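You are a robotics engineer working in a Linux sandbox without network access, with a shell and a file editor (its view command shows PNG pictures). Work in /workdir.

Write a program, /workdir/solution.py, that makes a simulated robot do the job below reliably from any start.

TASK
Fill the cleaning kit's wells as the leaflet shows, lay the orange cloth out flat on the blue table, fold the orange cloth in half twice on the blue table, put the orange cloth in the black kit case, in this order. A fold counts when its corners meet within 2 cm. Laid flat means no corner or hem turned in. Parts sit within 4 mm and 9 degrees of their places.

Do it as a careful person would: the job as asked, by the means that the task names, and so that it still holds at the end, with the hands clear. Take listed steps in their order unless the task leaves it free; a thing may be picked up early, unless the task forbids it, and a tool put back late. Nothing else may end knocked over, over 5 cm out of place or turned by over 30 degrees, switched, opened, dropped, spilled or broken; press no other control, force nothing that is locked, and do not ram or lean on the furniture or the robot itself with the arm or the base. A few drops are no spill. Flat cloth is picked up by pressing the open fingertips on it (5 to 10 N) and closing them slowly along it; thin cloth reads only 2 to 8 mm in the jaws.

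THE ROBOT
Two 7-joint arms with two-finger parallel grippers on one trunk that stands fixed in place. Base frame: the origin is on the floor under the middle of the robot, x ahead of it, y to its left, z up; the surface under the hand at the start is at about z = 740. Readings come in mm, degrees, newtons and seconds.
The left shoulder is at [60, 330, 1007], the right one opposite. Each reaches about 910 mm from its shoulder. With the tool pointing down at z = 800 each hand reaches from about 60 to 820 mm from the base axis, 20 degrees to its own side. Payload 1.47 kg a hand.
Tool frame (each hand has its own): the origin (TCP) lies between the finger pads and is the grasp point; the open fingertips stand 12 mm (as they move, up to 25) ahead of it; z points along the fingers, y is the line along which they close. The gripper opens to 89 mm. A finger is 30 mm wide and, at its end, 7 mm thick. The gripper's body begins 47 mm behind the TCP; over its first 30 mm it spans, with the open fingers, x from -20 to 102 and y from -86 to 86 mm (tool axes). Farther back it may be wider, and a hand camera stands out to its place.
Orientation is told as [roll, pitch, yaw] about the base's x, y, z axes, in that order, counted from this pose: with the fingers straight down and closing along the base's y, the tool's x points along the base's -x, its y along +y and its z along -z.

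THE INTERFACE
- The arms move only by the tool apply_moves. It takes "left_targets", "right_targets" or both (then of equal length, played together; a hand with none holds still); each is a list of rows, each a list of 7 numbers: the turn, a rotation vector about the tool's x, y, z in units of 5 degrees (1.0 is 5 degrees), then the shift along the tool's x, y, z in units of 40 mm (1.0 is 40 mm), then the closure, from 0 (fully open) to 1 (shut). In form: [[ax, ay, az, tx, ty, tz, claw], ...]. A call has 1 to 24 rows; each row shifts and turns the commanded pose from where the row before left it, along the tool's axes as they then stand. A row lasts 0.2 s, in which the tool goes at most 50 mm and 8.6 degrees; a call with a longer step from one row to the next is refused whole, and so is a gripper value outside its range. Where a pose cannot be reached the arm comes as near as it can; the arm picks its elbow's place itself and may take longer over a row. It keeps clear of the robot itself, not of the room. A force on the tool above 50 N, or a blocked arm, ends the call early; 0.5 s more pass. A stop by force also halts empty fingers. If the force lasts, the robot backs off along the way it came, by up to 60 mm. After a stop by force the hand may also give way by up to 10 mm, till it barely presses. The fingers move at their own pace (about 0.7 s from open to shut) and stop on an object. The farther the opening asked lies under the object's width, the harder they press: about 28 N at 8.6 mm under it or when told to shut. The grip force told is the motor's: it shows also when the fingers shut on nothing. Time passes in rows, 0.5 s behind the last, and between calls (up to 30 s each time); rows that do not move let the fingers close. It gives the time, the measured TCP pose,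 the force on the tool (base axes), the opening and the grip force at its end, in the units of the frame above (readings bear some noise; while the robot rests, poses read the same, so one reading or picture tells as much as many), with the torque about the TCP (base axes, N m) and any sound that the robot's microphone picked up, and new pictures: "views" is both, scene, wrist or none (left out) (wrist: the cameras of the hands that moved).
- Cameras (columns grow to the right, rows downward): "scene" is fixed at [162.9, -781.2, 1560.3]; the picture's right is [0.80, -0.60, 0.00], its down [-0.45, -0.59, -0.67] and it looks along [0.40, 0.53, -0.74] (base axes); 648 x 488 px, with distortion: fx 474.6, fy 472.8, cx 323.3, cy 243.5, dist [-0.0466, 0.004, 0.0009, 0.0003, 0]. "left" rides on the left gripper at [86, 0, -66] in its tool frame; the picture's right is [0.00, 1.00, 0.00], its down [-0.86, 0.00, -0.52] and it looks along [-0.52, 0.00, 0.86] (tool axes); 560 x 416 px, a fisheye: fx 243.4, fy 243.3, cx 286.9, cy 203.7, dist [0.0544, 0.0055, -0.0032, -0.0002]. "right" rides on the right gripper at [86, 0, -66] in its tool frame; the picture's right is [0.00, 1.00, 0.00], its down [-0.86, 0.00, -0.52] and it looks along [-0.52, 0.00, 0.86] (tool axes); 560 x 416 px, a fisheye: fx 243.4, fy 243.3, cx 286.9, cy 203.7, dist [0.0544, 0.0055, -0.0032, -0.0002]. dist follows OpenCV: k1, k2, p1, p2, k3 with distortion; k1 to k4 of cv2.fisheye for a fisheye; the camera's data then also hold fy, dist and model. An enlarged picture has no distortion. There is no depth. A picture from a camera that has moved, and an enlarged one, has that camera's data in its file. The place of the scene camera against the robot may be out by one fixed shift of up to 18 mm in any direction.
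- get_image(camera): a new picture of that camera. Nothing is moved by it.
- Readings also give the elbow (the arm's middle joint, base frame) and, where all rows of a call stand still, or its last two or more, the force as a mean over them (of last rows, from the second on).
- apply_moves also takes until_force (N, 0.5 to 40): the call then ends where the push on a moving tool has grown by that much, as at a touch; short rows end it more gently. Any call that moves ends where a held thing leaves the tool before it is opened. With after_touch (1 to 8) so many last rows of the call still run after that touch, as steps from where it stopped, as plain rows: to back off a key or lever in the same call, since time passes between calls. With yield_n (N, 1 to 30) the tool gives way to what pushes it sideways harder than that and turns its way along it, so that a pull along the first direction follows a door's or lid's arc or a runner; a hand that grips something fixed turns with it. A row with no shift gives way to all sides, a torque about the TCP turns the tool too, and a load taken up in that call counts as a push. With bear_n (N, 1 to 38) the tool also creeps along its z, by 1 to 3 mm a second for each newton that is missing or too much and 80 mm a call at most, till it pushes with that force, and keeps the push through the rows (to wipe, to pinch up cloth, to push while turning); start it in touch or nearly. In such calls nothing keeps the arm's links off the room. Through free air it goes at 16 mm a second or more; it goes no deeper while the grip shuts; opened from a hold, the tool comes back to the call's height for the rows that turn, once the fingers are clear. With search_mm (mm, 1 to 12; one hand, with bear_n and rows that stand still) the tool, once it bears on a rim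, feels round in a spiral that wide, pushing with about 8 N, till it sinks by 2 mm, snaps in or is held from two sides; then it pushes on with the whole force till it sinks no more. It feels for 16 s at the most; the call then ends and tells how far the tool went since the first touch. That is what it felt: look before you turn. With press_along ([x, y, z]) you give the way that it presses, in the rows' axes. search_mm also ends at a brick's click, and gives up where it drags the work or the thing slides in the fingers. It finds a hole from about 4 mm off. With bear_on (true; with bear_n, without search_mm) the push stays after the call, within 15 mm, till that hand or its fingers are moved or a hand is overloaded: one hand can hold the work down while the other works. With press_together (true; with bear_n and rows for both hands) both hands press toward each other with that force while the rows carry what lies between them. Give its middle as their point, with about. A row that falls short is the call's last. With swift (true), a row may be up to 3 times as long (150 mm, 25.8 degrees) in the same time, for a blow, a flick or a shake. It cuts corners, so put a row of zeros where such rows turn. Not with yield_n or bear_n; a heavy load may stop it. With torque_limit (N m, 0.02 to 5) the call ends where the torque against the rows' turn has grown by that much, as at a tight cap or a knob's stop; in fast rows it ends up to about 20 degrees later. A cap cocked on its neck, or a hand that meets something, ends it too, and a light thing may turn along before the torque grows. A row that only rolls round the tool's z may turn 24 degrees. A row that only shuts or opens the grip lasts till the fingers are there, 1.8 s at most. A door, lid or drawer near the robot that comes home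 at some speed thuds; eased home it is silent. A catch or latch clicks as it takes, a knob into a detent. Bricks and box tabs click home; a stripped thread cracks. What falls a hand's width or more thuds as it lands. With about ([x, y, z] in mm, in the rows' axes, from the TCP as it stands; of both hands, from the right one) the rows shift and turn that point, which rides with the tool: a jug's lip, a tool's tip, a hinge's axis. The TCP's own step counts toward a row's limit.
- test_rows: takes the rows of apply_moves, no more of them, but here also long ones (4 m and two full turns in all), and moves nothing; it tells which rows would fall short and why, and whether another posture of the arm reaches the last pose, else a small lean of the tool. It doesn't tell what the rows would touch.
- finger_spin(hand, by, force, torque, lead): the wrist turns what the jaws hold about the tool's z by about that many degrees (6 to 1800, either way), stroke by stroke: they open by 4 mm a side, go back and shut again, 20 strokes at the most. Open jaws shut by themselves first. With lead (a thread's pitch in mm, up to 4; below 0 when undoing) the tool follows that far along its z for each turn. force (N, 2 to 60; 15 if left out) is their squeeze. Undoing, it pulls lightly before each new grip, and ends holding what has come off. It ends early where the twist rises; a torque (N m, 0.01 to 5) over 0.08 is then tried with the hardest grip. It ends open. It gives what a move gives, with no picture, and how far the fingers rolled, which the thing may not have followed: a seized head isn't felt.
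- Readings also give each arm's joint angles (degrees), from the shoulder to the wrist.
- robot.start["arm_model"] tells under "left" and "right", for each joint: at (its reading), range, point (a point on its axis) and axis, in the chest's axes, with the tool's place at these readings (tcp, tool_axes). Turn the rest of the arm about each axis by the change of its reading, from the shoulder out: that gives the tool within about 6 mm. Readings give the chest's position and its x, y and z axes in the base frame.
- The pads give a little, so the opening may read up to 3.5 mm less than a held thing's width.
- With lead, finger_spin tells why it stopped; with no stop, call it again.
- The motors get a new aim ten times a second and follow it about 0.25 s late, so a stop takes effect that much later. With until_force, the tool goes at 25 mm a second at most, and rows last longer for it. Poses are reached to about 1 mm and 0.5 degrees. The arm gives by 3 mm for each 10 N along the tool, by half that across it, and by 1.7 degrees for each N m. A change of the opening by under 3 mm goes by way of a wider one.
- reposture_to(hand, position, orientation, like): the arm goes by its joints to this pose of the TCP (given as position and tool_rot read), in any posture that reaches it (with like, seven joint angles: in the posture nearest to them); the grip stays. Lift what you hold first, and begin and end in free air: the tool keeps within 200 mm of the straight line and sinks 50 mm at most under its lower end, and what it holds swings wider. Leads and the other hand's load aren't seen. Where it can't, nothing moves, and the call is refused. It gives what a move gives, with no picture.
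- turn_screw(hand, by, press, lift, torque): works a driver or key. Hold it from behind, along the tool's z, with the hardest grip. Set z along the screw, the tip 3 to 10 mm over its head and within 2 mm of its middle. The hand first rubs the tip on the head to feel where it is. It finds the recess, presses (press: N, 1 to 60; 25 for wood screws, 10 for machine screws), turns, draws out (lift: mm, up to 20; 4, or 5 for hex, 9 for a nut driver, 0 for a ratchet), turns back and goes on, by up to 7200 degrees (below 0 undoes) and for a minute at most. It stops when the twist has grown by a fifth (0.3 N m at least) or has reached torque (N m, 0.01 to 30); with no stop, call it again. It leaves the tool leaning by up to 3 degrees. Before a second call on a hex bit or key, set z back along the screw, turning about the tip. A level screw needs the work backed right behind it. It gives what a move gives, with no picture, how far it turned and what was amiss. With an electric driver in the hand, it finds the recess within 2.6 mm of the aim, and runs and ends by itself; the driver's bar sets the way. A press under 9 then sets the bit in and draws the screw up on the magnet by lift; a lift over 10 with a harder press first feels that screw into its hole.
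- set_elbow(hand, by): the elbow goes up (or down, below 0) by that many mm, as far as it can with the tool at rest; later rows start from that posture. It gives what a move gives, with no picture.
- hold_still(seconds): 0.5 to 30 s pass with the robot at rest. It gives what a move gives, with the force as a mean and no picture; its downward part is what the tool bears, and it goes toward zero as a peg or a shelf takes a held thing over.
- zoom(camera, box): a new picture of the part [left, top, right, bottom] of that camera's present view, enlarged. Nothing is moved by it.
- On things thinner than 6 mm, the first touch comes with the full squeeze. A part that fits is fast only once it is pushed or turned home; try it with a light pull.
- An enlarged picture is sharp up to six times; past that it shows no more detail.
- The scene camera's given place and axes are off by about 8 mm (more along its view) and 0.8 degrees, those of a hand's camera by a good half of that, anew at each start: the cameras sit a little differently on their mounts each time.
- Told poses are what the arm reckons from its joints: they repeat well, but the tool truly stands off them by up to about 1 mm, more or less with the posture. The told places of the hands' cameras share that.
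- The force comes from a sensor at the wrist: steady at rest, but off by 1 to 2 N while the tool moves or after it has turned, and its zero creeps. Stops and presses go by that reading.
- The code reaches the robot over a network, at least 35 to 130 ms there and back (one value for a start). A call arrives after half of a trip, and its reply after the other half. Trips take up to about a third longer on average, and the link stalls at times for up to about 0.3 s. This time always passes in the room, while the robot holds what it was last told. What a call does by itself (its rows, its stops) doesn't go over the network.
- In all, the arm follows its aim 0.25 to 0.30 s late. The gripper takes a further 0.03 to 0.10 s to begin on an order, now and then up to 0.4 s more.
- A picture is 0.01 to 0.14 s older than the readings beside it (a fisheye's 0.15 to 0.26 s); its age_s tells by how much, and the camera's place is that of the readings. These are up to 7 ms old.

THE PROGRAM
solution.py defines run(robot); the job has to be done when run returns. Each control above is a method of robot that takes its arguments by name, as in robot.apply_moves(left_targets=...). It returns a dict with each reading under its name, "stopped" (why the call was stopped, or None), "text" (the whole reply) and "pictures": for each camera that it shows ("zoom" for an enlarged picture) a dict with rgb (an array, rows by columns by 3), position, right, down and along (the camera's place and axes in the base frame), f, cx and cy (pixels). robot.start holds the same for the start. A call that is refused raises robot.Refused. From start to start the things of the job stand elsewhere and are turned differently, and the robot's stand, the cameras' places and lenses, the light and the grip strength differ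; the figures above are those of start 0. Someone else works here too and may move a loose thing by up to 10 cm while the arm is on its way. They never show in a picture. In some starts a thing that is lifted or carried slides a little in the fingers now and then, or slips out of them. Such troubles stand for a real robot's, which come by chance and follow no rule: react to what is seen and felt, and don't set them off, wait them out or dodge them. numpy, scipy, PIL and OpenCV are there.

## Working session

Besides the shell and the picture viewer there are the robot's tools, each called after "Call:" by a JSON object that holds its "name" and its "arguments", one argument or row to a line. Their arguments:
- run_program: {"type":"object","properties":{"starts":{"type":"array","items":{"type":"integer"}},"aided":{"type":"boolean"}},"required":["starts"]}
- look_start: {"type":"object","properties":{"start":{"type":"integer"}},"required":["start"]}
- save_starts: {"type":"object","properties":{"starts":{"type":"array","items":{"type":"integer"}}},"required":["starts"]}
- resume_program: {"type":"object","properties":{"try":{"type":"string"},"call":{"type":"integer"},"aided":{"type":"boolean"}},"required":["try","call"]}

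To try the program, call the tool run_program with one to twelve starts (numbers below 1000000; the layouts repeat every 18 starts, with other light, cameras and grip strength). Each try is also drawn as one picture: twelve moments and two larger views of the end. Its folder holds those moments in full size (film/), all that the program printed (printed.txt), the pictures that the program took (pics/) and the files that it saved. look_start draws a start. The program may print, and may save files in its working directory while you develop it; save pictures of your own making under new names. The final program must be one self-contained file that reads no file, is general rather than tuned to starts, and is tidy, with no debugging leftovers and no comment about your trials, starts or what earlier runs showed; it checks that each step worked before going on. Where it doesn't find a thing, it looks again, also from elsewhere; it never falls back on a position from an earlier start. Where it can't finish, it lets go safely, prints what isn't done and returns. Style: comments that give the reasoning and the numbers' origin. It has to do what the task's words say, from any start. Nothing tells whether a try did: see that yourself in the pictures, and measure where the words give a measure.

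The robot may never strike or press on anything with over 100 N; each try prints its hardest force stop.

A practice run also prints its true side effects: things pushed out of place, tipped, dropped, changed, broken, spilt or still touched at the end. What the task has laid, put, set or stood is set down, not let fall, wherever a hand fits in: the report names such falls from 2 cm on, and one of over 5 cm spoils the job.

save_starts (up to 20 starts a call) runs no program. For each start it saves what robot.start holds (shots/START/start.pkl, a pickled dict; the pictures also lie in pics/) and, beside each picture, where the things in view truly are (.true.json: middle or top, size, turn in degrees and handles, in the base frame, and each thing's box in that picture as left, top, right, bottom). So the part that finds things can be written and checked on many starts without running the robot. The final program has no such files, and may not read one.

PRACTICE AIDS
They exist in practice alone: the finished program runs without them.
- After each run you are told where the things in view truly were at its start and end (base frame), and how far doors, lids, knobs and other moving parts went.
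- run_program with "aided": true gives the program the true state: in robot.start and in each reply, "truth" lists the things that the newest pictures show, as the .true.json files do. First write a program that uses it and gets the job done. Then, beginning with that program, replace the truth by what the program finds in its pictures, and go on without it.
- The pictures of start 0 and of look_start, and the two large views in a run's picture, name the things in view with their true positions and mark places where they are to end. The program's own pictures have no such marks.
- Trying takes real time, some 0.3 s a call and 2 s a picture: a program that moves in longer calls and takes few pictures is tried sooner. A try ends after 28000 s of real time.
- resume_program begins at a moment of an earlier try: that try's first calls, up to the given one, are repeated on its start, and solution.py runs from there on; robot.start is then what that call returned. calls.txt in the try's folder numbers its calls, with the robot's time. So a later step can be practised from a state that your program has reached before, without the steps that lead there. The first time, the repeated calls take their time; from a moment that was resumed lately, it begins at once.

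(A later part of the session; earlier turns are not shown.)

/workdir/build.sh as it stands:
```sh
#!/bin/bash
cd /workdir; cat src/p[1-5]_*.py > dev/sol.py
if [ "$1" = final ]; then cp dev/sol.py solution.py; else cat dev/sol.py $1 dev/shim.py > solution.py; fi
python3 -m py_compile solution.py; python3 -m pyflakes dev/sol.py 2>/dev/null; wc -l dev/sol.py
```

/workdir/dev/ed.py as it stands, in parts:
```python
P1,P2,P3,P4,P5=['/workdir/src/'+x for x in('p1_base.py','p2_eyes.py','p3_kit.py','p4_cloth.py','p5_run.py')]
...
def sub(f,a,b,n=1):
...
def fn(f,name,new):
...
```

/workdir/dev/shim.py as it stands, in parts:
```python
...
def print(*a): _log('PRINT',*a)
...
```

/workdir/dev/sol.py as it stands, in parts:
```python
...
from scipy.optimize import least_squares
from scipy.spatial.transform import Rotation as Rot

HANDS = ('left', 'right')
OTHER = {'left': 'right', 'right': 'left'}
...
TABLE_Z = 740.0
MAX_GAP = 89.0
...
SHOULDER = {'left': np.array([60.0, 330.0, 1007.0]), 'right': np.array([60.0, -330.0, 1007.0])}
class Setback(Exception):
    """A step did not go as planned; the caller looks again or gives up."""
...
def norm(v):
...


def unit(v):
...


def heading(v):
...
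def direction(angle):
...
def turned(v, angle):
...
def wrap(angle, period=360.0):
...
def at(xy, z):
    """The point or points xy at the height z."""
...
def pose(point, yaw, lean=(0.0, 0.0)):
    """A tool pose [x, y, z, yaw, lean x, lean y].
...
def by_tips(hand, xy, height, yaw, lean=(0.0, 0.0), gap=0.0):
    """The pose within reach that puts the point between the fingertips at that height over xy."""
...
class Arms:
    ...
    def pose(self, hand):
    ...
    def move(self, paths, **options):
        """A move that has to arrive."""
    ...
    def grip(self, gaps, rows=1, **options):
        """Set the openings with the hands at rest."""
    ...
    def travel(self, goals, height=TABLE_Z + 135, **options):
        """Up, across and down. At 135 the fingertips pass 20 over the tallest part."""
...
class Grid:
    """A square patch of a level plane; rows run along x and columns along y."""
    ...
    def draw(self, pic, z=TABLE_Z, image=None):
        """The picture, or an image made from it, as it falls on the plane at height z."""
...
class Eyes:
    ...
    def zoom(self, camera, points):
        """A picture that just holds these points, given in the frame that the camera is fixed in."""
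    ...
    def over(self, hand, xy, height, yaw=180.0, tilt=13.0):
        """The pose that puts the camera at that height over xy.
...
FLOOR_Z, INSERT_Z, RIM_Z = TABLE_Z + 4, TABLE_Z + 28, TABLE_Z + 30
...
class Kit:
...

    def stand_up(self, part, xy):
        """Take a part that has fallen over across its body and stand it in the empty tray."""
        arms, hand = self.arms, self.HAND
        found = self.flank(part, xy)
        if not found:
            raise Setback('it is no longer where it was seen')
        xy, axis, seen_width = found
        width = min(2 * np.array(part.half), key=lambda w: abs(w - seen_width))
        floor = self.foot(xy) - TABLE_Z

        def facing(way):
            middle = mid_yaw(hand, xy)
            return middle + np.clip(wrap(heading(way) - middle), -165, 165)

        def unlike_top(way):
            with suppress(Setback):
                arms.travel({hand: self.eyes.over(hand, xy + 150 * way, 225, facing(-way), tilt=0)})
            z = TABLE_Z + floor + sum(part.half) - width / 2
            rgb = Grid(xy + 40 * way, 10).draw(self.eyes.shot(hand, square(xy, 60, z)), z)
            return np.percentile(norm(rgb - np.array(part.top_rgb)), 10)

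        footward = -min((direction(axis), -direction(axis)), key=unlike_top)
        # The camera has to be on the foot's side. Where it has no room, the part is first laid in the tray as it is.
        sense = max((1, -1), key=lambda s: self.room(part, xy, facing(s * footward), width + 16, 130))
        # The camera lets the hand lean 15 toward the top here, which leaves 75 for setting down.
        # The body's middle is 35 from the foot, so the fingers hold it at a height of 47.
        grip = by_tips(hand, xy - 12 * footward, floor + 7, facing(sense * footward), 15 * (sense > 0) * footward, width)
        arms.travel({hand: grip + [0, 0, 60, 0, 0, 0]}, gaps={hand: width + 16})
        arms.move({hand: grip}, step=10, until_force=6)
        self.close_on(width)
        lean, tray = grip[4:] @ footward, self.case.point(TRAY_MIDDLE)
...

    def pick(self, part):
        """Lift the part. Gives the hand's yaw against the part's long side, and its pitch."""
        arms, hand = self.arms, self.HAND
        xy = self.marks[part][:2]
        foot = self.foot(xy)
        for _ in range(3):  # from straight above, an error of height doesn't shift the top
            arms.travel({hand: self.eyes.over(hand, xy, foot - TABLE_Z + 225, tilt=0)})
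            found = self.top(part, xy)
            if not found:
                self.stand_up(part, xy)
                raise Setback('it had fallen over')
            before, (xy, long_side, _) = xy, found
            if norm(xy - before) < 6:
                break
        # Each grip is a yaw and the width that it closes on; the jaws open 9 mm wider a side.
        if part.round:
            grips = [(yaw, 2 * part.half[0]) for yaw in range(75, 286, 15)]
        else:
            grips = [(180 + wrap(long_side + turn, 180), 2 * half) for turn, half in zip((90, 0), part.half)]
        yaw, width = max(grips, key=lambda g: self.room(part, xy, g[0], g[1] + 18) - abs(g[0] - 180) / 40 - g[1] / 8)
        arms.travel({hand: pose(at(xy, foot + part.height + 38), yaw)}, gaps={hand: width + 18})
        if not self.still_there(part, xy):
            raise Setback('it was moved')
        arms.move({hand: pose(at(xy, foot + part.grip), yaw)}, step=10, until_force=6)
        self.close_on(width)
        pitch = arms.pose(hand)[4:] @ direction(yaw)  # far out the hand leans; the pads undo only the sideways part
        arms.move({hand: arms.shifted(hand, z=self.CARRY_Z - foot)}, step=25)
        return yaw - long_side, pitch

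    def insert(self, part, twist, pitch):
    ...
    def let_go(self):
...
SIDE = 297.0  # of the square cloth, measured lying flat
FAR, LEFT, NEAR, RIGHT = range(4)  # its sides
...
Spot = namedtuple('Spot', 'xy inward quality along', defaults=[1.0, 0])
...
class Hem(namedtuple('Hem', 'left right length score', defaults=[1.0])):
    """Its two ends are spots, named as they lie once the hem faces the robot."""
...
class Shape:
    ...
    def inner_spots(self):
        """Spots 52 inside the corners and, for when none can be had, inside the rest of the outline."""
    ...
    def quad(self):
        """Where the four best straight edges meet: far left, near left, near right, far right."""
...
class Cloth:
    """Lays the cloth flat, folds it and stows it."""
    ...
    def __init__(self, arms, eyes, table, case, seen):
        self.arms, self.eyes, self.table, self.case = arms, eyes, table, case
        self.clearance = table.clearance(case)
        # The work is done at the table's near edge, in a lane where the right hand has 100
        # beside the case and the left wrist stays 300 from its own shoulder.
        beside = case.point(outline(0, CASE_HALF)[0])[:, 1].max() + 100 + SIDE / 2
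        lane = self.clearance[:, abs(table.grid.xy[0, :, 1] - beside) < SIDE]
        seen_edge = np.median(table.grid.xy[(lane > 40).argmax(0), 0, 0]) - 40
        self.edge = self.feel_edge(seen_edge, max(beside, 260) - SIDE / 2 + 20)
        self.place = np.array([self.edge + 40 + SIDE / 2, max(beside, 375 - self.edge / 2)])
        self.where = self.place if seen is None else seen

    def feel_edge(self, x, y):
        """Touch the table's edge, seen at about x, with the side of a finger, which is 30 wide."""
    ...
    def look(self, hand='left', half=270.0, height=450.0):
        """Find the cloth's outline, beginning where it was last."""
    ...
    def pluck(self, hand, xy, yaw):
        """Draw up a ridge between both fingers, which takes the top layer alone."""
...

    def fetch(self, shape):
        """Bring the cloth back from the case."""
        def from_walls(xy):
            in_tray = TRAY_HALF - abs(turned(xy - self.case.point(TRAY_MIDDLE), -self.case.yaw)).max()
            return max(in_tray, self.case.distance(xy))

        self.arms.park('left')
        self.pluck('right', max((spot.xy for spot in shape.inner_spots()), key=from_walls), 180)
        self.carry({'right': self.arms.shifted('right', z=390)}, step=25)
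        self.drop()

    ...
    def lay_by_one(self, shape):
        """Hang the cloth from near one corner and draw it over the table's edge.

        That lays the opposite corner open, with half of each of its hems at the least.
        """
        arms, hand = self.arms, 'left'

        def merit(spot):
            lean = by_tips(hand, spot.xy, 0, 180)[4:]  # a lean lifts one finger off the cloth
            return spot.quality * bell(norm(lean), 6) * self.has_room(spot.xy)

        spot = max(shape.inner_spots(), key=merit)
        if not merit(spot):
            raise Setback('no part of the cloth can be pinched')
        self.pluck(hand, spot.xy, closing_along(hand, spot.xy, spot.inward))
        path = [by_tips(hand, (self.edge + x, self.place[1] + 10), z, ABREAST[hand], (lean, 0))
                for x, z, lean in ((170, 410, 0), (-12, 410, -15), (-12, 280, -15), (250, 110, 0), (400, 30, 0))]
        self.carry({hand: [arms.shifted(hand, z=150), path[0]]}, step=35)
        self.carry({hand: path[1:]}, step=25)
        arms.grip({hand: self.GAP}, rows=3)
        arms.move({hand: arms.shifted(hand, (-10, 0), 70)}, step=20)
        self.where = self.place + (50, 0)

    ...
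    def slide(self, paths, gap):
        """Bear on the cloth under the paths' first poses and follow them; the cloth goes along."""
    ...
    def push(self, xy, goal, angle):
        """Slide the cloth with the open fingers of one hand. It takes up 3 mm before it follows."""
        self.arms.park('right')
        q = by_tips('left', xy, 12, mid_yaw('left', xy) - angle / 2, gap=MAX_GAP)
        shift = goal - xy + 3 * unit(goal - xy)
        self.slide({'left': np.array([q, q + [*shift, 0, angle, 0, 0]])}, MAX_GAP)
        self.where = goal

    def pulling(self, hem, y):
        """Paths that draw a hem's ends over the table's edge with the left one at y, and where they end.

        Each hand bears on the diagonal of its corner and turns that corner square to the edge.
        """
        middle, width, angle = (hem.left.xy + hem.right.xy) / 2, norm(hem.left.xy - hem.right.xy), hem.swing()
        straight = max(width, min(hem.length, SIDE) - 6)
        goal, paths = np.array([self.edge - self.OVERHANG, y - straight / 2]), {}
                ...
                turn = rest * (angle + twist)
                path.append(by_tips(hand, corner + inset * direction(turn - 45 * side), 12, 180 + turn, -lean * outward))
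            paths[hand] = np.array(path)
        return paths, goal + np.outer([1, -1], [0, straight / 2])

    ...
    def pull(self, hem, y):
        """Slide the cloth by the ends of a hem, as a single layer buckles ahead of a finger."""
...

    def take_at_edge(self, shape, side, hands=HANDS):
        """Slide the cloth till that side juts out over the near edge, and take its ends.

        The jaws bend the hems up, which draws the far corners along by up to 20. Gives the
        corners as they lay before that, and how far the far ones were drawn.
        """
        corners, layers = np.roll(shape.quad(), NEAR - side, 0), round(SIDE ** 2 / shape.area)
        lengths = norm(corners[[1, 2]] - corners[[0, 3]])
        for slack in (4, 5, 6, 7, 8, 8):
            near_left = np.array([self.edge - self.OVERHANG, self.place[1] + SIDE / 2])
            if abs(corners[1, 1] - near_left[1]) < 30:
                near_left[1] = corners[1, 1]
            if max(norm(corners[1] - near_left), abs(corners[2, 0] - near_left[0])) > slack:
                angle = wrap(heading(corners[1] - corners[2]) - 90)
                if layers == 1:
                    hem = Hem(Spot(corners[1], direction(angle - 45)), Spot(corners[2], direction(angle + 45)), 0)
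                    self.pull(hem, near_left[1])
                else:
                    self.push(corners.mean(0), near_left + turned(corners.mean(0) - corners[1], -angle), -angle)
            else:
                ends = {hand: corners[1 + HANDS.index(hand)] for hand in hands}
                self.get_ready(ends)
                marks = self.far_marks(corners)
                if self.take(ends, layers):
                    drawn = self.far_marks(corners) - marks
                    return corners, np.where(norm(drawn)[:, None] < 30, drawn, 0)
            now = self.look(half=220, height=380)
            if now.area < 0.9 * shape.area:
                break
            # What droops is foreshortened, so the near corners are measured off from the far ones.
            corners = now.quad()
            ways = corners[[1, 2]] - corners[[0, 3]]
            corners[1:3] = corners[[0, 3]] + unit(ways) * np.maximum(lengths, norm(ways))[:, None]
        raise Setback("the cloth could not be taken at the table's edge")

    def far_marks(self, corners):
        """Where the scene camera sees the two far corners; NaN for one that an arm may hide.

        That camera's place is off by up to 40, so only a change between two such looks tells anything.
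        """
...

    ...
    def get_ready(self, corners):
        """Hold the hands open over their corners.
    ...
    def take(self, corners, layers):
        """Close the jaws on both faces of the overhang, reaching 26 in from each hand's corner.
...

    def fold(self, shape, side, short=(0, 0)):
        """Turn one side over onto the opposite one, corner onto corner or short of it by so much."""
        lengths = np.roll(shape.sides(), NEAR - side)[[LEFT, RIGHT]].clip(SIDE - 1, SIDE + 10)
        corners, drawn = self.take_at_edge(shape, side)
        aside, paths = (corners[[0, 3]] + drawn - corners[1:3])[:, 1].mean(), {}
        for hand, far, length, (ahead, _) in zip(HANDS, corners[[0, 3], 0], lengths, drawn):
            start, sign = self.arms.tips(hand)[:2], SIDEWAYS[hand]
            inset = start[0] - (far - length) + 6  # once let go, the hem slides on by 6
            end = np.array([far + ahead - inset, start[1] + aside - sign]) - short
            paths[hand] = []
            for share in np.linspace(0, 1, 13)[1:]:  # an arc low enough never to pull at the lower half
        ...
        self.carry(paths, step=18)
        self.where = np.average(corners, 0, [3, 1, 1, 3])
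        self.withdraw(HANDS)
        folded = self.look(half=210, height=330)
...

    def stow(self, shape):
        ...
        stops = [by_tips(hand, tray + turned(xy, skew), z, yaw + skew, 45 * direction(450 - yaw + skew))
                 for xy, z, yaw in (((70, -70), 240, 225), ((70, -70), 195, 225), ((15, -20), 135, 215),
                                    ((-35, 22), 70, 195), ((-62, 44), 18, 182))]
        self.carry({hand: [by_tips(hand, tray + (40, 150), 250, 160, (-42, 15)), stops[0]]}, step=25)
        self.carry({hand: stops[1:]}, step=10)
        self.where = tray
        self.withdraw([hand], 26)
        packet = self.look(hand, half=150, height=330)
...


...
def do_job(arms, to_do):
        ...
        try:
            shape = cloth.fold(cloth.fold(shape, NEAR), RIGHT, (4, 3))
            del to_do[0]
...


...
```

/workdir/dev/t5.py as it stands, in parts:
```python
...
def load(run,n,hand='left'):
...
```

View /workdir/pics/a.png

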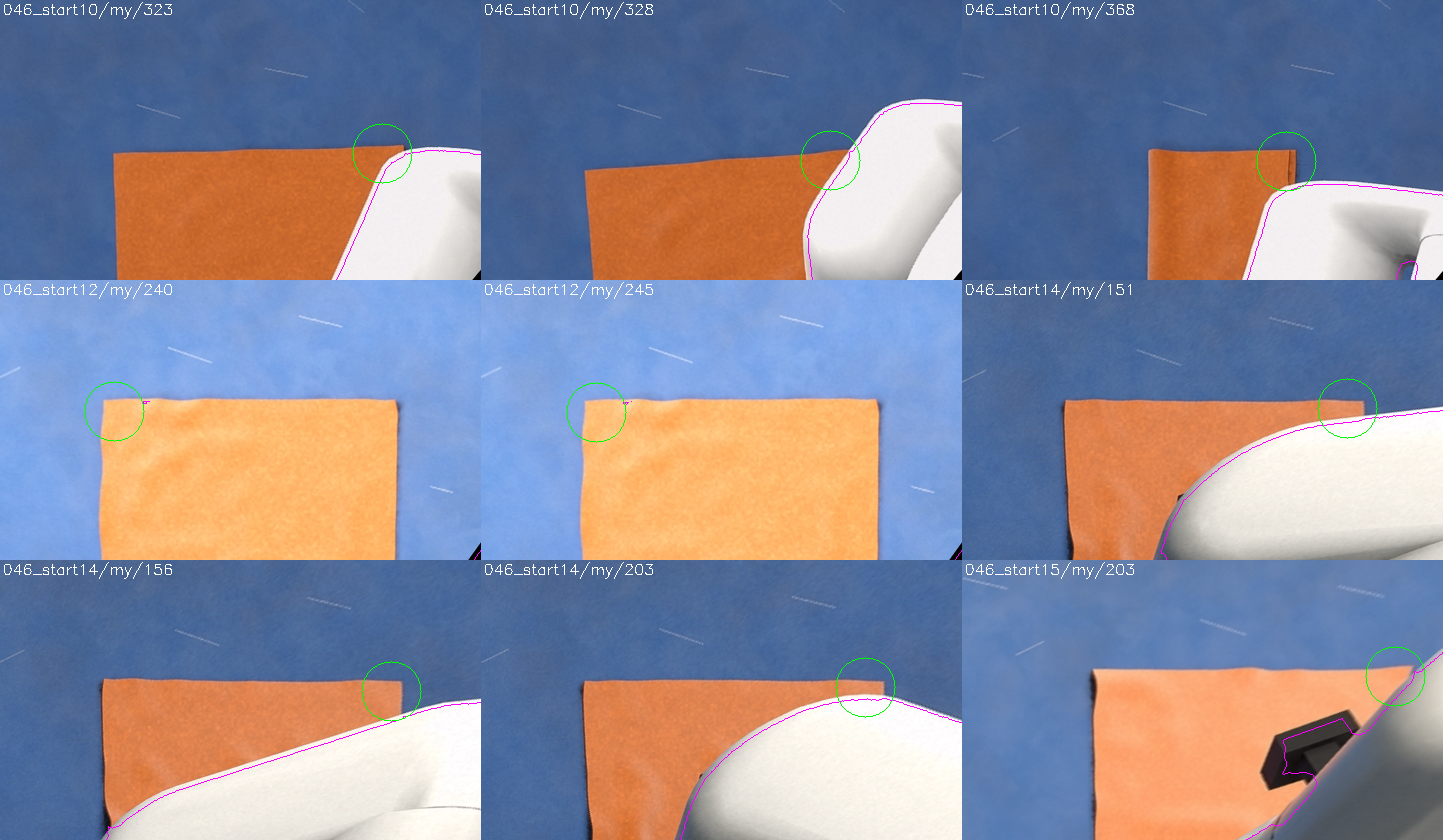

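```bash
cd /workdir && cp -r src src_046 && cat dev/ed.py && cat > dev/_e.py <<'E'
from ed import *
# ---- far edge instead of far corners
sub(P4,'''    def far_marks(self, corners):''','''    def far_edge(self, corners):''')
fn(P4,'far_edge','''    def far_edge(self, grid):
        """For each of the grid's columns, the row at which the scene camera sees orange give way to blue.

        That camera's place is off by up to 40, so only a change between two such looks tells anything.
        """
        rgb = grid.draw(self.eyes.zoom('scene', at(grid.xy[::40, ::40].reshape(-1, 2), TABLE_Z))).astype(int)
        warmth = rgb[..., 0] - rgb[..., 2]
        border = np.minimum(warmth[:-8], -warmth[8:]) > 20
        return np.ma.array(np.indices(border.shape)[0], mask=~border).max(0)
''')
fn(P4,'take_at_edge','''    def take_at_edge(self, shape, side, hands=HANDS):
        """Slide the cloth till that side juts out over the near edge, and take its ends.

        The jaws bend the hems up, which draws the far corners along by up to 20. Gives the
        corners as they lay before that, and the far ones' shift in x.
        """
        corners, layers = np.roll(shape.quad(), NEAR - side, 0), round(SIDE ** 2 / shape.area)
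        lengths = norm(corners[[1, 2]] - corners[[0, 3]])
        # Four layers droop less, and the shortest of them has to come between the jaws too.
        goal = np.array([self.edge - self.OVERHANG - 6 * (layers > 2), self.place[1] + SIDE / 2 * ('left' in hands)])
        self.open_way = unit((-1, -1))
        for slack in (4, 5, 6, 7, 8, 8):
            near_left = np.array([goal[0], corners[1, 1]]) if abs(corners[1, 1] - goal[1]) < 30 else goal
            if max(norm(corners[1] - near_left), abs(corners[2, 0] - goal[0])) > slack:
                angle = wrap(heading(corners[1] - corners[2]) - 90)
                if layers == 1:
                    hem = Hem(Spot(corners[1], direction(angle - 45)), Spot(corners[2], direction(angle + 45)), 0)
                    self.pull(hem, near_left[1])
                else:
                    self.push(corners.mean(0), near_left + turned(corners.mean(0) - corners[1], -angle), -angle)
            else:
                ends, grid = {hand: corners[1 + HANDS.index(hand)] for hand in hands}, Grid(corners[::3].mean(0), 180)
                self.get_ready(ends)
                before = self.far_edge(grid)
                if self.take(ends, layers):
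                    shifts = np.ma.masked_outside(self.far_edge(grid) - before, -30, 30)
                    if shifts.count() < 80:  # an arm hides it
                        return corners, np.zeros(2)
                    line = siegelslopes(shifts.compressed(), grid.xy[0, ~shifts.mask, 1])
                    return corners, np.polyval(list(line), corners[::3, 1])
            now = self.look(half=220, height=380)
            if now.area < 0.9 * shape.area:
                break
            # What droops is foreshortened, so the near corners are measured off from the far ones.
            corners = now.quad()
            ways = corners[[1, 2]] - corners[[0, 3]]
            corners[1:3] = corners[[0, 3]] + unit(ways) * np.maximum(lengths, norm(ways))[:, None]
        raise Setback("the cloth could not be taken at the table's edge")
''')
sub(P1,'from scipy.spatial.transform import Rotation as Rot\n','from scipy.spatial.transform import Rotation as Rot\nfrom scipy.stats import siegelslopes\n')
sub(P4,'''    def fold(self, shape, side, short=(0, 0)):
        """Turn one side over onto the opposite one, corner onto corner or short of it by so much."""''','''    def fold(self, shape, side, slides_on):
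        """Turn one side over onto the opposite one. Once let go, it slides on by so much."""''')
sub(P4,'''aside, paths = (corners[[0, 3]] + drawn - corners[1:3])[:, 1].mean(), {}
        for hand, far, length, (ahead, _) in zip''','''aside, paths = (corners[[0, 3]] - corners[1:3])[:, 1].mean(), {}
        for hand, far, length, shift in zip''')
sub(P4,'''            inset = start[0] - (far - length) + 6  # once let go, the hem slides on by 6
            end = np.array([far + ahead - inset, start[1] + aside - sign]) - short
''','''            inset = start[0] - (far - length)
            end = np.array([far + shift - inset - slides_on, start[1] + aside - sign])
''')
sub(P4,'''        self.where = np.average(corners, 0, [3, 1, 1, 3])
''','''        self.where, self.open_way = np.average(corners, 0, [3, 1, 1, 3]), unit((1, -1))
''')
sub(P5,'cloth.fold(cloth.fold(shape, NEAR), RIGHT, (4, 3))','cloth.fold(cloth.fold(shape, NEAR, slides_on=4), RIGHT, slides_on=8)')
# ---- push without take-up
sub(P4,'''        """Slide the cloth with the open fingers of one hand. It takes up 3 mm before it follows."""''','''        """Slide and turn the cloth with the open fingers of one hand."""''')
sub(P4,'''        shift = goal - xy + 3 * unit(goal - xy)
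        self.slide({'left': np.array([q, q + [*shift, 0, angle, 0, 0]])}, MAX_GAP)''','''        self.slide({'left': np.array([q, q + [*(goal - xy), 0, angle, 0, 0]])}, MAX_GAP)''')
# ---- left wrist away from the shoulder
sub(P4,'''                path.append(by_tips(hand, corner + inset * direction(turn - 45 * side), 12, 180 + turn, -lean * outward))
''','''                xy = corner + inset * direction(turn - 45 * side)
                back = np.interp(norm(xy - SHOULDER[hand][:2]), [190, 270], [16, 0])  # or the elbow is bent to its stop
                path.append(by_tips(hand, xy, 12, 180 + turn, -lean * outward - (back, 0)))
''')
# ---- redo from the open corner
sub(P4,'''        self.where = self.place if seen is None else seen
''','''        self.where = self.place if seen is None else seen
        self.open_way = np.zeros(2)  # from the folded cloth's middle to where its corners lie
''')
sub(P4,'''max((spot.xy for spot in shape.inner_spots()), key=from_walls)''','''max((spot.xy for spot in self.spots(shape)), key=from_walls)''')
sub(P4,'''spot = max(shape.inner_spots(), key=merit)''','''spot = max(self.spots(shape), key=merit)''')
sub(P4,'''    def fetch(self, shape):''','''    def spots(self, shape):
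        """Places to pluck. A folded cloth only falls open if it is hung from where its corners lie."""
        spots, way, self.open_way = shape.inner_spots(), self.open_way, np.zeros(2)
        return [spot for spot in spots if unit(spot.xy - shape.middle) @ way > 0.8] or spots

    def fetch(self, shape):''')
sub(P4,'''        self.where = tray
''','''        self.where, self.open_way = tray, unit((-1, 1))
''')
sub(P4,'''(((70, -70), 240, 225), ((70, -70), 195, 225), ((15, -20), 135, 215),
                                    ((-35, 22), 70, 195), ((-62, 44), 18, 182))]''','''(((80, -66), 240, 225), ((80, -66), 195, 225), ((18, -22), 135, 215),
                                    ((-40, 16), 70, 195), ((-73, 37), 18, 182))]''')
# ---- the tube in the tray
sub(P3,'''    def stand_up(self, part, xy):
        """Take a part that has fallen over across its body and stand it in the empty tray."""
        arms, hand = self.arms, self.HAND
        found = self.flank(part, xy)
        if not found:
            raise Setback('it is no longer where it was seen')
        xy, axis, seen_width = found
''','''    def stand_up(self, part, xy, axis, seen_width):
        """Take a part that has fallen over across its body and stand it in the empty tray."""
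        arms, hand = self.arms, self.HAND
''')
sub(P3,"The camera has to be on the foot's side.","The camera has to be on the top's side.")
sub(P3,'''    def pick(self, part):
        """Lift the part. Gives the hand's yaw against the part's long side, and its pitch."""
        arms, hand = self.arms, self.HAND
        xy = self.marks[part][:2]
        foot = self.foot(xy)
        for _ in range(3):  # from straight above, an error of height doesn't shift the top
            arms.travel({hand: self.eyes.over(hand, xy, foot - TABLE_Z + 225, tilt=0)})
            found = self.top(part, xy)
            if not found:
                self.stand_up(part, xy)
                raise Setback('it had fallen over')
            before, (xy, long_side, _) = xy, found
            if norm(xy - before) < 6:
                break
''','''    def locate(self, part):
        """Where the part stands, and the heading of its long side."""
        arms, hand = self.arms, self.HAND
        xy = self.marks[part][:2]
        for _ in range(3):  # from straight above, an error of height doesn't shift the top
            arms.travel({hand: self.eyes.over(hand, xy, self.foot(xy) - TABLE_Z + 225, tilt=0)})
            top = self.top(part, xy)
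            if not top:
                break
            if norm(top[0] - xy) < 6:
                return top[:2]
            xy = top[0]
        flank = self.flank(part, xy)
        if flank:
            self.stand_up(part, *flank)
            raise Setback('it had fallen over')
        if part.top != 'dark' or self.foot(xy) != FLOOR_Z:
            raise Setback('it is no longer where it was seen')
        for yaw in (180, 90):  # a dark cap doesn't show in the tray, so the fingers make up the survey's error of 8
            arms.travel({hand: pose(at(xy, FLOOR_Z + part.height + 38), yaw)}, gaps={hand: 2 * part.half[0] + 26})
            arms.move({hand: pose(at(xy, FLOOR_Z + part.grip - 15), yaw)}, step=10, until_force=6)
            arms.grip({hand: 2 * part.half[0] - 3}, rows=8)
            self.let_go()
        return xy, 0.0

    def pick(self, part):
        """Lift the part. Gives the hand's yaw against the part's long side, and its pitch."""
        arms, hand = self.arms, self.HAND
        xy, long_side = self.locate(part)
        foot = self.foot(xy)
''')
E
cd dev && python3 _e.py && cd .. && ./build.sh && cat > dev/t12.py <<'E'
import sys,glob,pickle,types; sys.path.insert(0,'/workdir/dev')
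from sol import *
for d in sorted(glob.glob('/workdir/runs/046_start*'),key=lambda d:int(d.split('start')[1])):
    fs=sorted(glob.glob(d+'/my/*_scene.pkl')); out=[]
    for a,b in zip(fs,fs[1:]):
        if int(b[-13:-10])-int(a[-13:-10])>9: continue
        (p,m),(q,_)=pickle.load(open(a,'rb')),pickle.load(open(b,'rb')); grid=Grid(m,180)
        e=[Cloth.far_edge(types.SimpleNamespace(eyes=types.SimpleNamespace(zoom=lambda *a:x)),grid) for x in (p,q)]
        s=np.ma.masked_outside(e[1]-e[0],-30,30); w=148 if e[0].count()>170 else 74
        out.append('%d:%s'%(s.count(),np.polyval(list(siegelslopes(s.compressed(),grid.xy[0,~s.mask,1])),m[1]+np.array([w,-w])).round().astype(int).tolist() if s.count()>5 else ''))
    print(d[-7:],*out)
E
python3 dev/t12.py
```

```text
P1,P2,P3,P4,P5=['/workdir/src/'+x for x in('p1_base.py','p2_eyes.py','p3_kit.py','p4_cloth.py','p5_run.py')]
import re
def sub(f,a,b,n=1):
    s=open(f).read(); assert s.count(a)>=1,(f,a); open(f,'w').write(s.replace(a,b) if n==0 else s.replace(a,b,n))
def fn(f,name,new):
    "replace the def of that name"
    s=open(f).read(); m=re.search(r'^( *)def '+name+r'\(',s,re.M); assert m,name
    ind=len(m.group(1)); e=re.compile(r'\n\n+(?= {0,%d}\S)|\n*\Z'%ind).search(s,m.end())
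    open(f,'w').write(s[:m.start()]+new.strip('\n')+s[e.start():] if new else s[:m.start()]+s[e.end():])
1546 dev/sol.py
_start0 296:[0, 0] 155:[-5, -7] 131:[-7, 5]
_start2
_start3 299:[-3, -11] 149:[0, 0] 36:[0, 0]
_start4 305:[0, 0] 153:[0, 0] 211:[-7, 6]
_start5 296:[0, 0] 155:[1, -2]
_start7 229:[0, 0] 182:[-6, -6] 83:[-16, -10]
_start8 291:[0, 0] 171:[0, 0] 268:[-4, 3]
start10 256:[-18, -2] 146:[-5, -9] 131:[-5, 1]
start12 297:[0, 0] 147:[0, -3] 242:[-1, 1]
start14 301:[0, 0] 293:[-3, -12] 151:[-10, -12] 279:[0, 0]
start15 291:[0, 0] 155:[0, 0] 320:[0, 0]
start17 302:[-4, -4] 159:[-8, -8] 74:[-3, 4] 306:[0, 0] 166:[-6, -6]
```

```bash
cd /workdir
cat > dev/e8.py <<'E'


_stow=Cloth.stow; _n=[0]
def stow(self,shape):
    _n[0]+=1; _stow(self,shape)
    if _n[0]<2: raise Setback('FORCED')
Cloth.stow=stow
E
echo 720 > dev/limit; ./build.sh dev/e8.py; cat dev/S
```

```text
1546 dev/sol.py
#!/usr/bin/env python3
# summary of a batch: steps and true corner state after each
import sys,glob,re,numpy as np,itertools as it
for d in sorted(glob.glob(f'/workdir/runs/{sys.argv[1]}*'),key=lambda d:(d.split('/')[-1][:3],int(d.split('start')[-1]))):
    out=[]; step='heap'; clock=0; skip=fresh=0
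    for l in open(d+'/log.txt'):
        w=l.split()
        if not w: continue
        if w[0].isdigit() and re.match(r'[\d.]+$',w[1]): clock=w[1]
        if w[:2]==['STEP','slide'] and fresh: skip=step[:4] in('once','agai','stow')
        elif w[0]=='SHAPE' and skip: skip=0
        elif w[0]=='STEP': fresh=1; step=w[1].replace('lay_by_','').replace('fold_','')+'@'+w[2]
        elif w[0] in('PRINT','REFUSED','VARIANT','NOTE'): out.append('<'+l.strip()[len(w[0])+1:][:110].split('; the comm')[0].replace('stopped in row ','r').replace('the held thing left the tool','SLIP').replace('putting the cloth in the case: ','').replace('laying the cloth flat: ','').replace('the cloth is not in the fingers','miss')+'>')
        elif w[0] in('CRASH','WATCH'): out.append('!!'+(l.split('Setback:')[-1].strip() if 'Setback:' in l else 'LIMIT' if 'Error: LIMIT' in l else l.strip()[-300:]))
        elif w[0]=='SHAPE':
            m=re.search(r'sides (.*) lack (.*) K (.*)',l); sides,lack,K=[eval(x) for x in m.groups()]
            j=lambda v:','.join('%d'%round(x) for x in v)
            t=f'{step}:'; fresh=0
            K=np.reshape(K,(4,3)).astype(float) if K else None
            if step[:4] in('once','agai','stow','tidy'):
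                t+=f' s{j(sides)}'
                if K is not None:
                    D=np.linalg.norm(K[:,None]-K,axis=2)
                    if step[:4]=='once':
                        p=min((((0,1),(3,2)),((0,3),(1,2))),key=lambda p:D[p[0]]+D[p[1]]); t+=''.join(f' {a}-{b}({j(K[a]-K[b])})' for a,b in p)
                    else:
                        b=K[:,2].argmin(); t+=''.join(f' {i}({j(K[i]-K[b])})' for i in np.argsort(K[:,2],kind='stable')[1:])+f' MAX {D.max():.0f}'
            elif step!='heap':
                t+=f' {float(w[2]):.2f}'
                if float(w[2])>.88: t+=f' l{j(lack)}'+(f' z{j(K[:,2]-740)}' if K is not None else '')
            if step!='heap': out.append(t)
    print(d.split('/')[-1].replace('_start','/'),f'{float(clock):.0f}s',' | '.join(out))
```

Call:
{"name": "run_program", "arguments": {
  "starts": [2,180,181,185,186,188,189,191,192,193,196,197],
  "aided": true
}}

```text
start 2: the program ran to its end; ended at 607 s after 297 calls; force stops 0; side effects: none; picture: runs/047_start2/film.png
truly, at the start (base frame, mm): solvent bottle middle [680.0, -24.0, 784.0], turned 11.0 degrees; swab tube middle [710.0, -333.0, 781.0], turned -45.0 degrees; reel cleaner middle [627.0, -67.0, 776.0], turned 90.0 degrees; orange cloth middle [570.0, 229.0, 762.0], its own corners [[528.0, 309.0, 748.0], [550.0, 232.0, 742.0], [522.0, 230.0, 758.0], [668.0, 296.0, 741.0]], 24% lying open; blue table top [680.0, 100.0, 740.0], turned -90.0 degrees; black kit case top [490.0, -154.0, 744.0], turned -90.0 degrees; black kit case middle [490.0, -190.0, 755.0], turned -90.0 degrees; leaflet middle [875.0, -181.0, 873.0], turned -91.0 degrees
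truly, at the end (base frame, mm): solvent bottle middle [553.0, -291.0, 787.0], turned -13.0 degrees; swab tube middle [491.0, -292.0, 785.0], turned 11.0 degrees; reel cleaner middle [430.0, -292.0, 780.0], turned 89.0 degrees; orange cloth middle [530.0, 284.0, 745.0], its own corners [[607.0, 210.0, 741.0], [596.0, 217.0, 750.0], [597.0, 221.0, 748.0], [606.0, 215.0, 743.0]], 27% lying open; blue table top [680.0, 100.0, 740.0], turned -90.0 degrees; black kit case top [490.0, -154.0, 744.0], turned -90.0 degrees; black kit case middle [490.0, -190.0, 755.0], turned -90.0 degrees

start 180: the program ran to its end; ended at 517 s after 248 calls; force stops 0; side effects: none; picture: runs/047_start180/film.png
truly, at the start (base frame, mm): solvent bottle middle [653.0, -310.0, 784.0], turned 165.0 degrees; swab tube middle [674.0, -152.0, 781.0], turned 86.0 degrees; reel cleaner middle [671.0, -207.0, 776.0], turned -148.0 degrees; orange cloth middle [622.0, 219.0, 757.0], its own corners [[572.0, 295.0, 746.0], [615.0, 216.0, 741.0], [558.0, 186.0, 757.0], [682.0, 321.0, 741.0]], 26% lying open; blue table top [680.0, 50.0, 740.0], turned -90.0 degrees; black kit case top [490.0, -204.0, 744.0], turned -90.0 degrees
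truly, at the end (base frame, mm): solvent bottle middle [552.0, -341.0, 787.0], turned -165.0 degrees; swab tube middle [493.0, -342.0, 785.0], turned 172.0 degrees; reel cleaner middle [430.0, -342.0, 780.0], turned -89.0 degrees; orange cloth middle [537.0, 282.0, 744.0], its own corners [[610.0, 214.0, 743.0], [610.0, 212.0, 741.0], [606.0, 215.0, 746.0], [610.0, 217.0, 744.0]], 26% lying open; blue table top [680.0, 50.0, 740.0], turned -90.0 degrees; black kit case top [490.0, -204.0, 744.0], turned -90.0 degrees; black kit case middle [490.0, -240.0, 755.0], turned -90.0 degrees

start 181: the program ran to its end; ended at 503 s after 238 calls; force stops 0; side effects: none; picture: runs/047_start181/film.png
truly, at the start (base frame, mm): solvent bottle middle [537.0, -41.0, 784.0], turned 46.0 degrees; swab tube middle [670.0, -228.0, 781.0], turned -96.0 degrees; reel cleaner middle [629.0, -166.0, 776.0], turned -54.0 degrees; orange cloth middle [458.0, 291.0, 760.0], its own corners [[374.0, 351.0, 745.0], [448.0, 292.0, 741.0], [411.0, 231.0, 757.0], [523.0, 401.0, 741.0]], 26% lying open; blue table top [630.0, 50.0, 740.0], turned -90.0 degrees; black kit case top [440.0, -204.0, 744.0], turned -90.0 degrees
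truly, at the end (base frame, mm): solvent bottle middle [501.0, -343.0, 787.0], turned 52.0 degrees; swab tube middle [441.0, -341.0, 785.0], turned -35.0 degrees; reel cleaner middle [380.0, -343.0, 780.0], turned -90.0 degrees; orange cloth middle [501.0, 307.0, 744.0], its own corners [[579.0, 240.0, 746.0], [579.0, 240.0, 741.0], [562.0, 235.0, 742.0], [560.0, 234.0, 741.0]], 26% lying open; blue table top [630.0, 50.0, 740.0], turned -90.0 degrees; black kit case top [440.0, -204.0, 744.0], turned -90.0 degrees; black kit case middle [440.0, -240.0, 755.0], turned -90.0 degrees

start 185: the program ran to its end; ended at 594 s after 274 calls; force stops 0; side effects: none; picture: runs/047_start185/film.png
truly, at the start (base frame, mm): solvent bottle middle [693.0, -269.0, 784.0], turned -67.0 degrees; swab tube middle [524.0, -36.0, 781.0], turned 71.0 degrees; reel cleaner middle [626.0, -447.0, 776.0], turned 17.0 degrees; orange cloth middle [603.0, 328.0, 761.0], its own corners [[553.0, 406.0, 751.0], [573.0, 321.0, 742.0], [526.0, 288.0, 741.0], [687.0, 381.0, 741.0]], 22% lying open; blue table top [680.0, 50.0, 740.0], turned -90.0 degrees; black kit case top [490.0, -204.0, 744.0], turned -90.0 degrees
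truly, at the end (base frame, mm): solvent bottle middle [552.0, -343.0, 787.0], turned -111.0 degrees; swab tube middle [493.0, -342.0, 785.0], turned 71.0 degrees; reel cleaner middle [430.0, -341.0, 780.0], turned -89.0 degrees; orange cloth middle [538.0, 281.0, 745.0], its own corners [[609.0, 208.0, 741.0], [614.0, 214.0, 742.0], [610.0, 217.0, 744.0], [608.0, 213.0, 744.0]], 27% lying open; blue table top [680.0, 50.0, 740.0], turned -90.0 degrees; black kit case top [490.0, -204.0, 744.0], turned -90.0 degrees; black kit case middle [490.0, -240.0, 755.0], turned -90.0 degrees

start 186: the program ran to its end; ended at 649 s after 312 calls; force stops 0; side effects: none; picture: runs/047_start186/film.png
truly, at the start (base frame, mm): solvent bottle middle [772.0, -178.0, 784.0], turned -80.0 degrees; swab tube middle [632.0, -241.0, 781.0], turned -50.0 degrees; reel cleaner middle [650.0, -147.0, 776.0], turned -125.0 degrees; orange cloth middle [637.0, 254.0, 761.0], its own corners [[560.0, 306.0, 745.0], [633.0, 255.0, 741.0], [591.0, 197.0, 751.0], [675.0, 352.0, 741.0]], 26% lying open; blue table top [680.0, 50.0, 740.0], turned -90.0 degrees; black kit case top [490.0, -204.0, 744.0], turned -90.0 degrees
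truly, at the end (base frame, mm): solvent bottle middle [552.0, -341.0, 787.0], turned 11.0 degrees; swab tube middle [492.0, -342.0, 785.0], turned -79.0 degrees; reel cleaner middle [430.0, -343.0, 780.0], turned 89.0 degrees; orange cloth middle [535.0, 276.0, 745.0], its own corners [[602.0, 205.0, 745.0], [607.0, 206.0, 741.0], [611.0, 212.0, 743.0], [598.0, 204.0, 743.0]], 27% lying open; blue table top [680.0, 50.0, 740.0], turned -90.0 degrees; black kit case top [490.0, -204.0, 744.0], turned -90.0 degrees; black kit case middle [490.0, -240.0, 755.0], turned -90.0 degrees

start 188: the program ran to its end; ended at 708 s after 313 calls; force stops 0; side effects: none; picture: runs/047_start188/film.png
truly, at the start (base frame, mm): solvent bottle middle [619.0, -145.0, 784.0], turned -22.0 degrees; swab tube middle [497.0, 12.0, 781.0], turned 122.0 degrees; reel cleaner middle [627.0, -321.0, 776.0], turned -85.0 degrees; orange cloth middle [477.0, 284.0, 760.0], its own corners [[394.0, 337.0, 751.0], [457.0, 282.0, 741.0], [451.0, 176.0, 742.0], [566.0, 378.0, 741.0]], 30% lying open; blue table top [580.0, 50.0, 740.0], turned -90.0 degrees; black kit case top [390.0, -204.0, 744.0], turned -90.0 degrees
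truly, at the end (base frame, mm): solvent bottle middle [453.0, -343.0, 787.0], turned -81.0 degrees; swab tube middle [393.0, -343.0, 785.0], turned 122.0 degrees; reel cleaner middle [331.0, -342.0, 780.0], turned -91.0 degrees; orange cloth middle [432.0, 329.0, 744.0], its own corners [[505.0, 256.0, 742.0], [501.0, 264.0, 747.0], [498.0, 260.0, 751.0], [508.0, 258.0, 741.0]], 27% lying open; blue table top [580.0, 50.0, 740.0], turned -90.0 degrees; black kit case top [390.0, -204.0, 744.0], turned -90.0 degrees; black kit case middle [390.0, -240.0, 755.0], turned -90.0 degrees; leaflet middle [783.0, -254.0, 873.0], turned -94.0 degrees

start 189: the program ran to its end; ended at 1361 s after 598 calls; force stops 0; side effects: none; picture: runs/047_start189/film.png
truly, at the start (base frame, mm): solvent bottle middle [555.0, -192.0, 784.0], turned -25.0 degrees; swab tube middle [607.0, -64.0, 781.0], turned 114.0 degrees; reel cleaner middle [578.0, 102.0, 776.0], turned 12.0 degrees; orange cloth middle [485.0, 337.0, 759.0], its own corners [[421.0, 406.0, 751.0], [480.0, 346.0, 741.0], [425.0, 300.0, 745.0], [563.0, 425.0, 741.0]], 27% lying open; blue table top [580.0, 150.0, 740.0], turned -90.0 degrees; black kit case top [390.0, -104.0, 744.0], turned -90.0 degrees
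truly, at the end (base frame, mm): solvent bottle middle [451.0, -243.0, 787.0], turned -70.0 degrees; swab tube middle [391.0, -242.0, 785.0], turned 39.0 degrees; reel cleaner middle [331.0, -241.0, 780.0], turned -90.0 degrees; orange cloth middle [439.0, 329.0, 744.0], its own corners [[511.0, 258.0, 743.0], [509.0, 263.0, 745.0], [511.0, 257.0, 741.0], [513.0, 262.0, 742.0]], 27% lying open; blue table top [580.0, 150.0, 740.0], turned -90.0 degrees; black kit case top [390.0, -103.0, 744.0], turned -90.0 degrees; black kit case middle [390.0, -140.0, 755.0], turned -90.0 degrees; leaflet middle [770.0, -97.0, 873.0], turned -96.0 degrees

start 191: the program ran to its end; ended at 550 s after 259 calls; force stops 0; side effects: none; picture: runs/047_start191/film.png
truly, at the start (base frame, mm): solvent bottle middle [543.0, 54.0, 784.0], turned -87.0 degrees; swab tube middle [616.0, 94.0, 781.0], turned -34.0 degrees; reel cleaner middle [638.0, -83.0, 776.0], turned -155.0 degrees; orange cloth middle [465.0, 390.0, 759.0], its own corners [[398.0, 460.0, 741.0], [461.0, 399.0, 741.0], [403.0, 354.0, 751.0], [546.0, 485.0, 741.0]], 26% lying open; blue table top [580.0, 150.0, 740.0], turned -90.0 degrees; black kit case top [407.0, -246.0, 744.0], turned 1.0 degrees; black kit case middle [444.0, -245.0, 755.0], turned 1.0 degrees; leaflet middle [799.0, -99.0, 873.0], turned -88.0 degrees
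truly, at the end (base frame, mm): solvent bottle middle [546.0, -182.0, 787.0], turned -87.0 degrees; swab tube middle [546.0, -241.0, 785.0], turned -64.0 degrees; reel cleaner middle [548.0, -303.0, 780.0], turned -179.0 degrees; orange cloth middle [439.0, 330.0, 744.0], its own corners [[506.0, 261.0, 746.0], [514.0, 262.0, 741.0], [513.0, 259.0, 743.0], [510.0, 263.0, 745.0]], 27% lying open; blue table top [580.0, 150.0, 740.0], turned -90.0 degrees; black kit case top [408.0, -246.0, 744.0], turned 1.0 degrees; black kit case middle [444.0, -245.0, 755.0], turned 1.0 degrees; leaflet middle [799.0, -99.0, 873.0], turned -88.0 degrees

start 192: the program ran to its end; ended at 227 s after 143 calls; force stops 0; side effects: none; picture: runs/047_start192/film.png
truly, at the start (base frame, mm): solvent bottle middle [794.0, -396.0, 784.0], turned -179.0 degrees; swab tube middle [676.0, -80.0, 781.0], turned 154.0 degrees; reel cleaner middle [739.0, -269.0, 776.0], turned -77.0 degrees; orange cloth middle [608.0, 244.0, 763.0], its own corners [[561.0, 323.0, 760.0], [554.0, 251.0, 743.0], [529.0, 212.0, 741.0], [677.0, 309.0, 741.0]], 21% lying open; blue table top [730.0, 50.0, 740.0], turned -90.0 degrees; black kit case top [540.0, -204.0, 744.0], turned -90.0 degrees
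truly, at the end (base frame, mm): solvent bottle middle [603.0, -343.0, 787.0], turned -148.0 degrees; swab tube middle [543.0, -341.0, 785.0], turned 154.0 degrees; reel cleaner middle [480.0, -342.0, 780.0], turned -91.0 degrees; orange cloth middle [608.0, 244.0, 763.0], its own corners [[561.0, 323.0, 760.0], [554.0, 251.0, 743.0], [529.0, 212.0, 741.0], [677.0, 309.0, 741.0]], 21% lying open; blue table top [730.0, 50.0, 740.0], turned -90.0 degrees; black kit case top [540.0, -204.0, 744.0], turned -90.0 degrees; black kit case middle [540.0, -240.0, 755.0], turned -90.0 degrees

start 193: the program ran to its end; ended at 626 s after 276 calls; force stops 0; side effects: none; picture: runs/047_start193/film.png
truly, at the start (base frame, mm): solvent bottle middle [734.0, -360.0, 784.0], turned -19.0 degrees; swab tube middle [709.0, -275.0, 781.0], turned -146.0 degrees; reel cleaner middle [648.0, -148.0, 776.0], turned -14.0 degrees; orange cloth middle [532.0, 209.0, 759.0], its own corners [[461.0, 274.0, 749.0], [522.0, 207.0, 743.0], [490.0, 161.0, 756.0], [592.0, 310.0, 741.0]], 27% lying open; blue table top [680.0, 0.0, 740.0], turned -90.0 degrees; black kit case top [490.0, -254.0, 744.0], turned -90.0 degrees
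truly, at the end (base frame, mm): solvent bottle middle [552.0, -392.0, 787.0], turned -94.0 degrees; swab tube middle [493.0, -391.0, 785.0], turned -71.0 degrees; reel cleaner middle [431.0, -392.0, 780.0], turned -90.0 degrees; orange cloth middle [539.0, 285.0, 744.0], its own corners [[611.0, 214.0, 743.0], [608.0, 215.0, 744.0], [605.0, 215.0, 748.0], [612.0, 215.0, 741.0]], 26% lying open; blue table top [680.0, 0.0, 740.0], turned -90.0 degrees; black kit case top [490.0, -254.0, 744.0], turned -90.0 degrees

start 196: the program ran to its end; ended at 522 s after 238 calls; force stops 0; side effects: none; picture: runs/047_start196/film.png
truly, at the start (base frame, mm): solvent bottle middle [683.0, -159.0, 784.0], turned 16.0 degrees; swab tube middle [627.0, -227.0, 781.0], turned 78.0 degrees; reel cleaner middle [620.0, -50.0, 776.0], turned 174.0 degrees; orange cloth middle [487.0, 211.0, 762.0], its own corners [[408.0, 274.0, 751.0], [480.0, 207.0, 741.0], [445.0, 175.0, 771.0], [528.0, 314.0, 741.0]], 27% lying open; blue table top [630.0, 0.0, 740.0], turned -90.0 degrees; black kit case top [440.0, -254.0, 744.0], turned -90.0 degrees; black kit case middle [440.0, -290.0, 755.0], turned -90.0 degrees
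truly, at the end (base frame, mm): solvent bottle middle [502.0, -393.0, 787.0], turned 90.0 degrees; swab tube middle [442.0, -394.0, 785.0], turned 78.0 degrees; reel cleaner middle [381.0, -393.0, 780.0], turned 90.0 degrees; orange cloth middle [478.0, 313.0, 744.0], its own corners [[548.0, 248.0, 747.0], [550.0, 252.0, 746.0], [549.0, 236.0, 743.0], [546.0, 235.0, 741.0]], 27% lying open; blue table top [630.0, 0.0, 740.0], turned -90.0 degrees; black kit case top [440.0, -254.0, 744.0], turned -90.0 degrees

start 197: the program ran to its end; ended at 426 s after 210 calls; force stops 0; side effects: none; picture: runs/047_start197/film.png
truly, at the start (base frame, mm): solvent bottle middle [636.0, -43.0, 784.0], turned 52.0 degrees; swab tube middle [583.0, -204.0, 781.0], turned 61.0 degrees; reel cleaner middle [641.0, -145.0, 776.0], turned -114.0 degrees; orange cloth middle [522.0, 184.0, 758.0], its own corners [[458.0, 257.0, 741.0], [483.0, 198.0, 741.0], [522.0, 52.0, 741.0], [607.0, 278.0, 741.0]], 34% lying open; blue table top [630.0, 0.0, 740.0], turned -90.0 degrees; black kit case top [440.0, -254.0, 744.0], turned -90.0 degrees; black kit case middle [440.0, -290.0, 755.0], turned -90.0 degrees; leaflet middle [791.0, -152.0, 873.0], turned -94.0 degrees
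truly, at the end (base frame, mm): solvent bottle middle [502.0, -392.0, 787.0], turned 7.0 degrees; swab tube middle [441.0, -392.0, 785.0], turned 31.0 degrees; reel cleaner middle [380.0, -392.0, 780.0], turned 89.0 degrees; orange cloth middle [491.0, 303.0, 744.0], its own corners [[556.0, 230.0, 749.0], [563.0, 231.0, 745.0], [563.0, 233.0, 746.0], [561.0, 232.0, 748.0]], 27% lying open; blue table top [630.0, 0.0, 740.0], turned -90.0 degrees; black kit case top [440.0, -254.0, 744.0], turned -90.0 degrees; leaflet middle [791.0, -152.0, 873.0], turned -94.0 degrees
```

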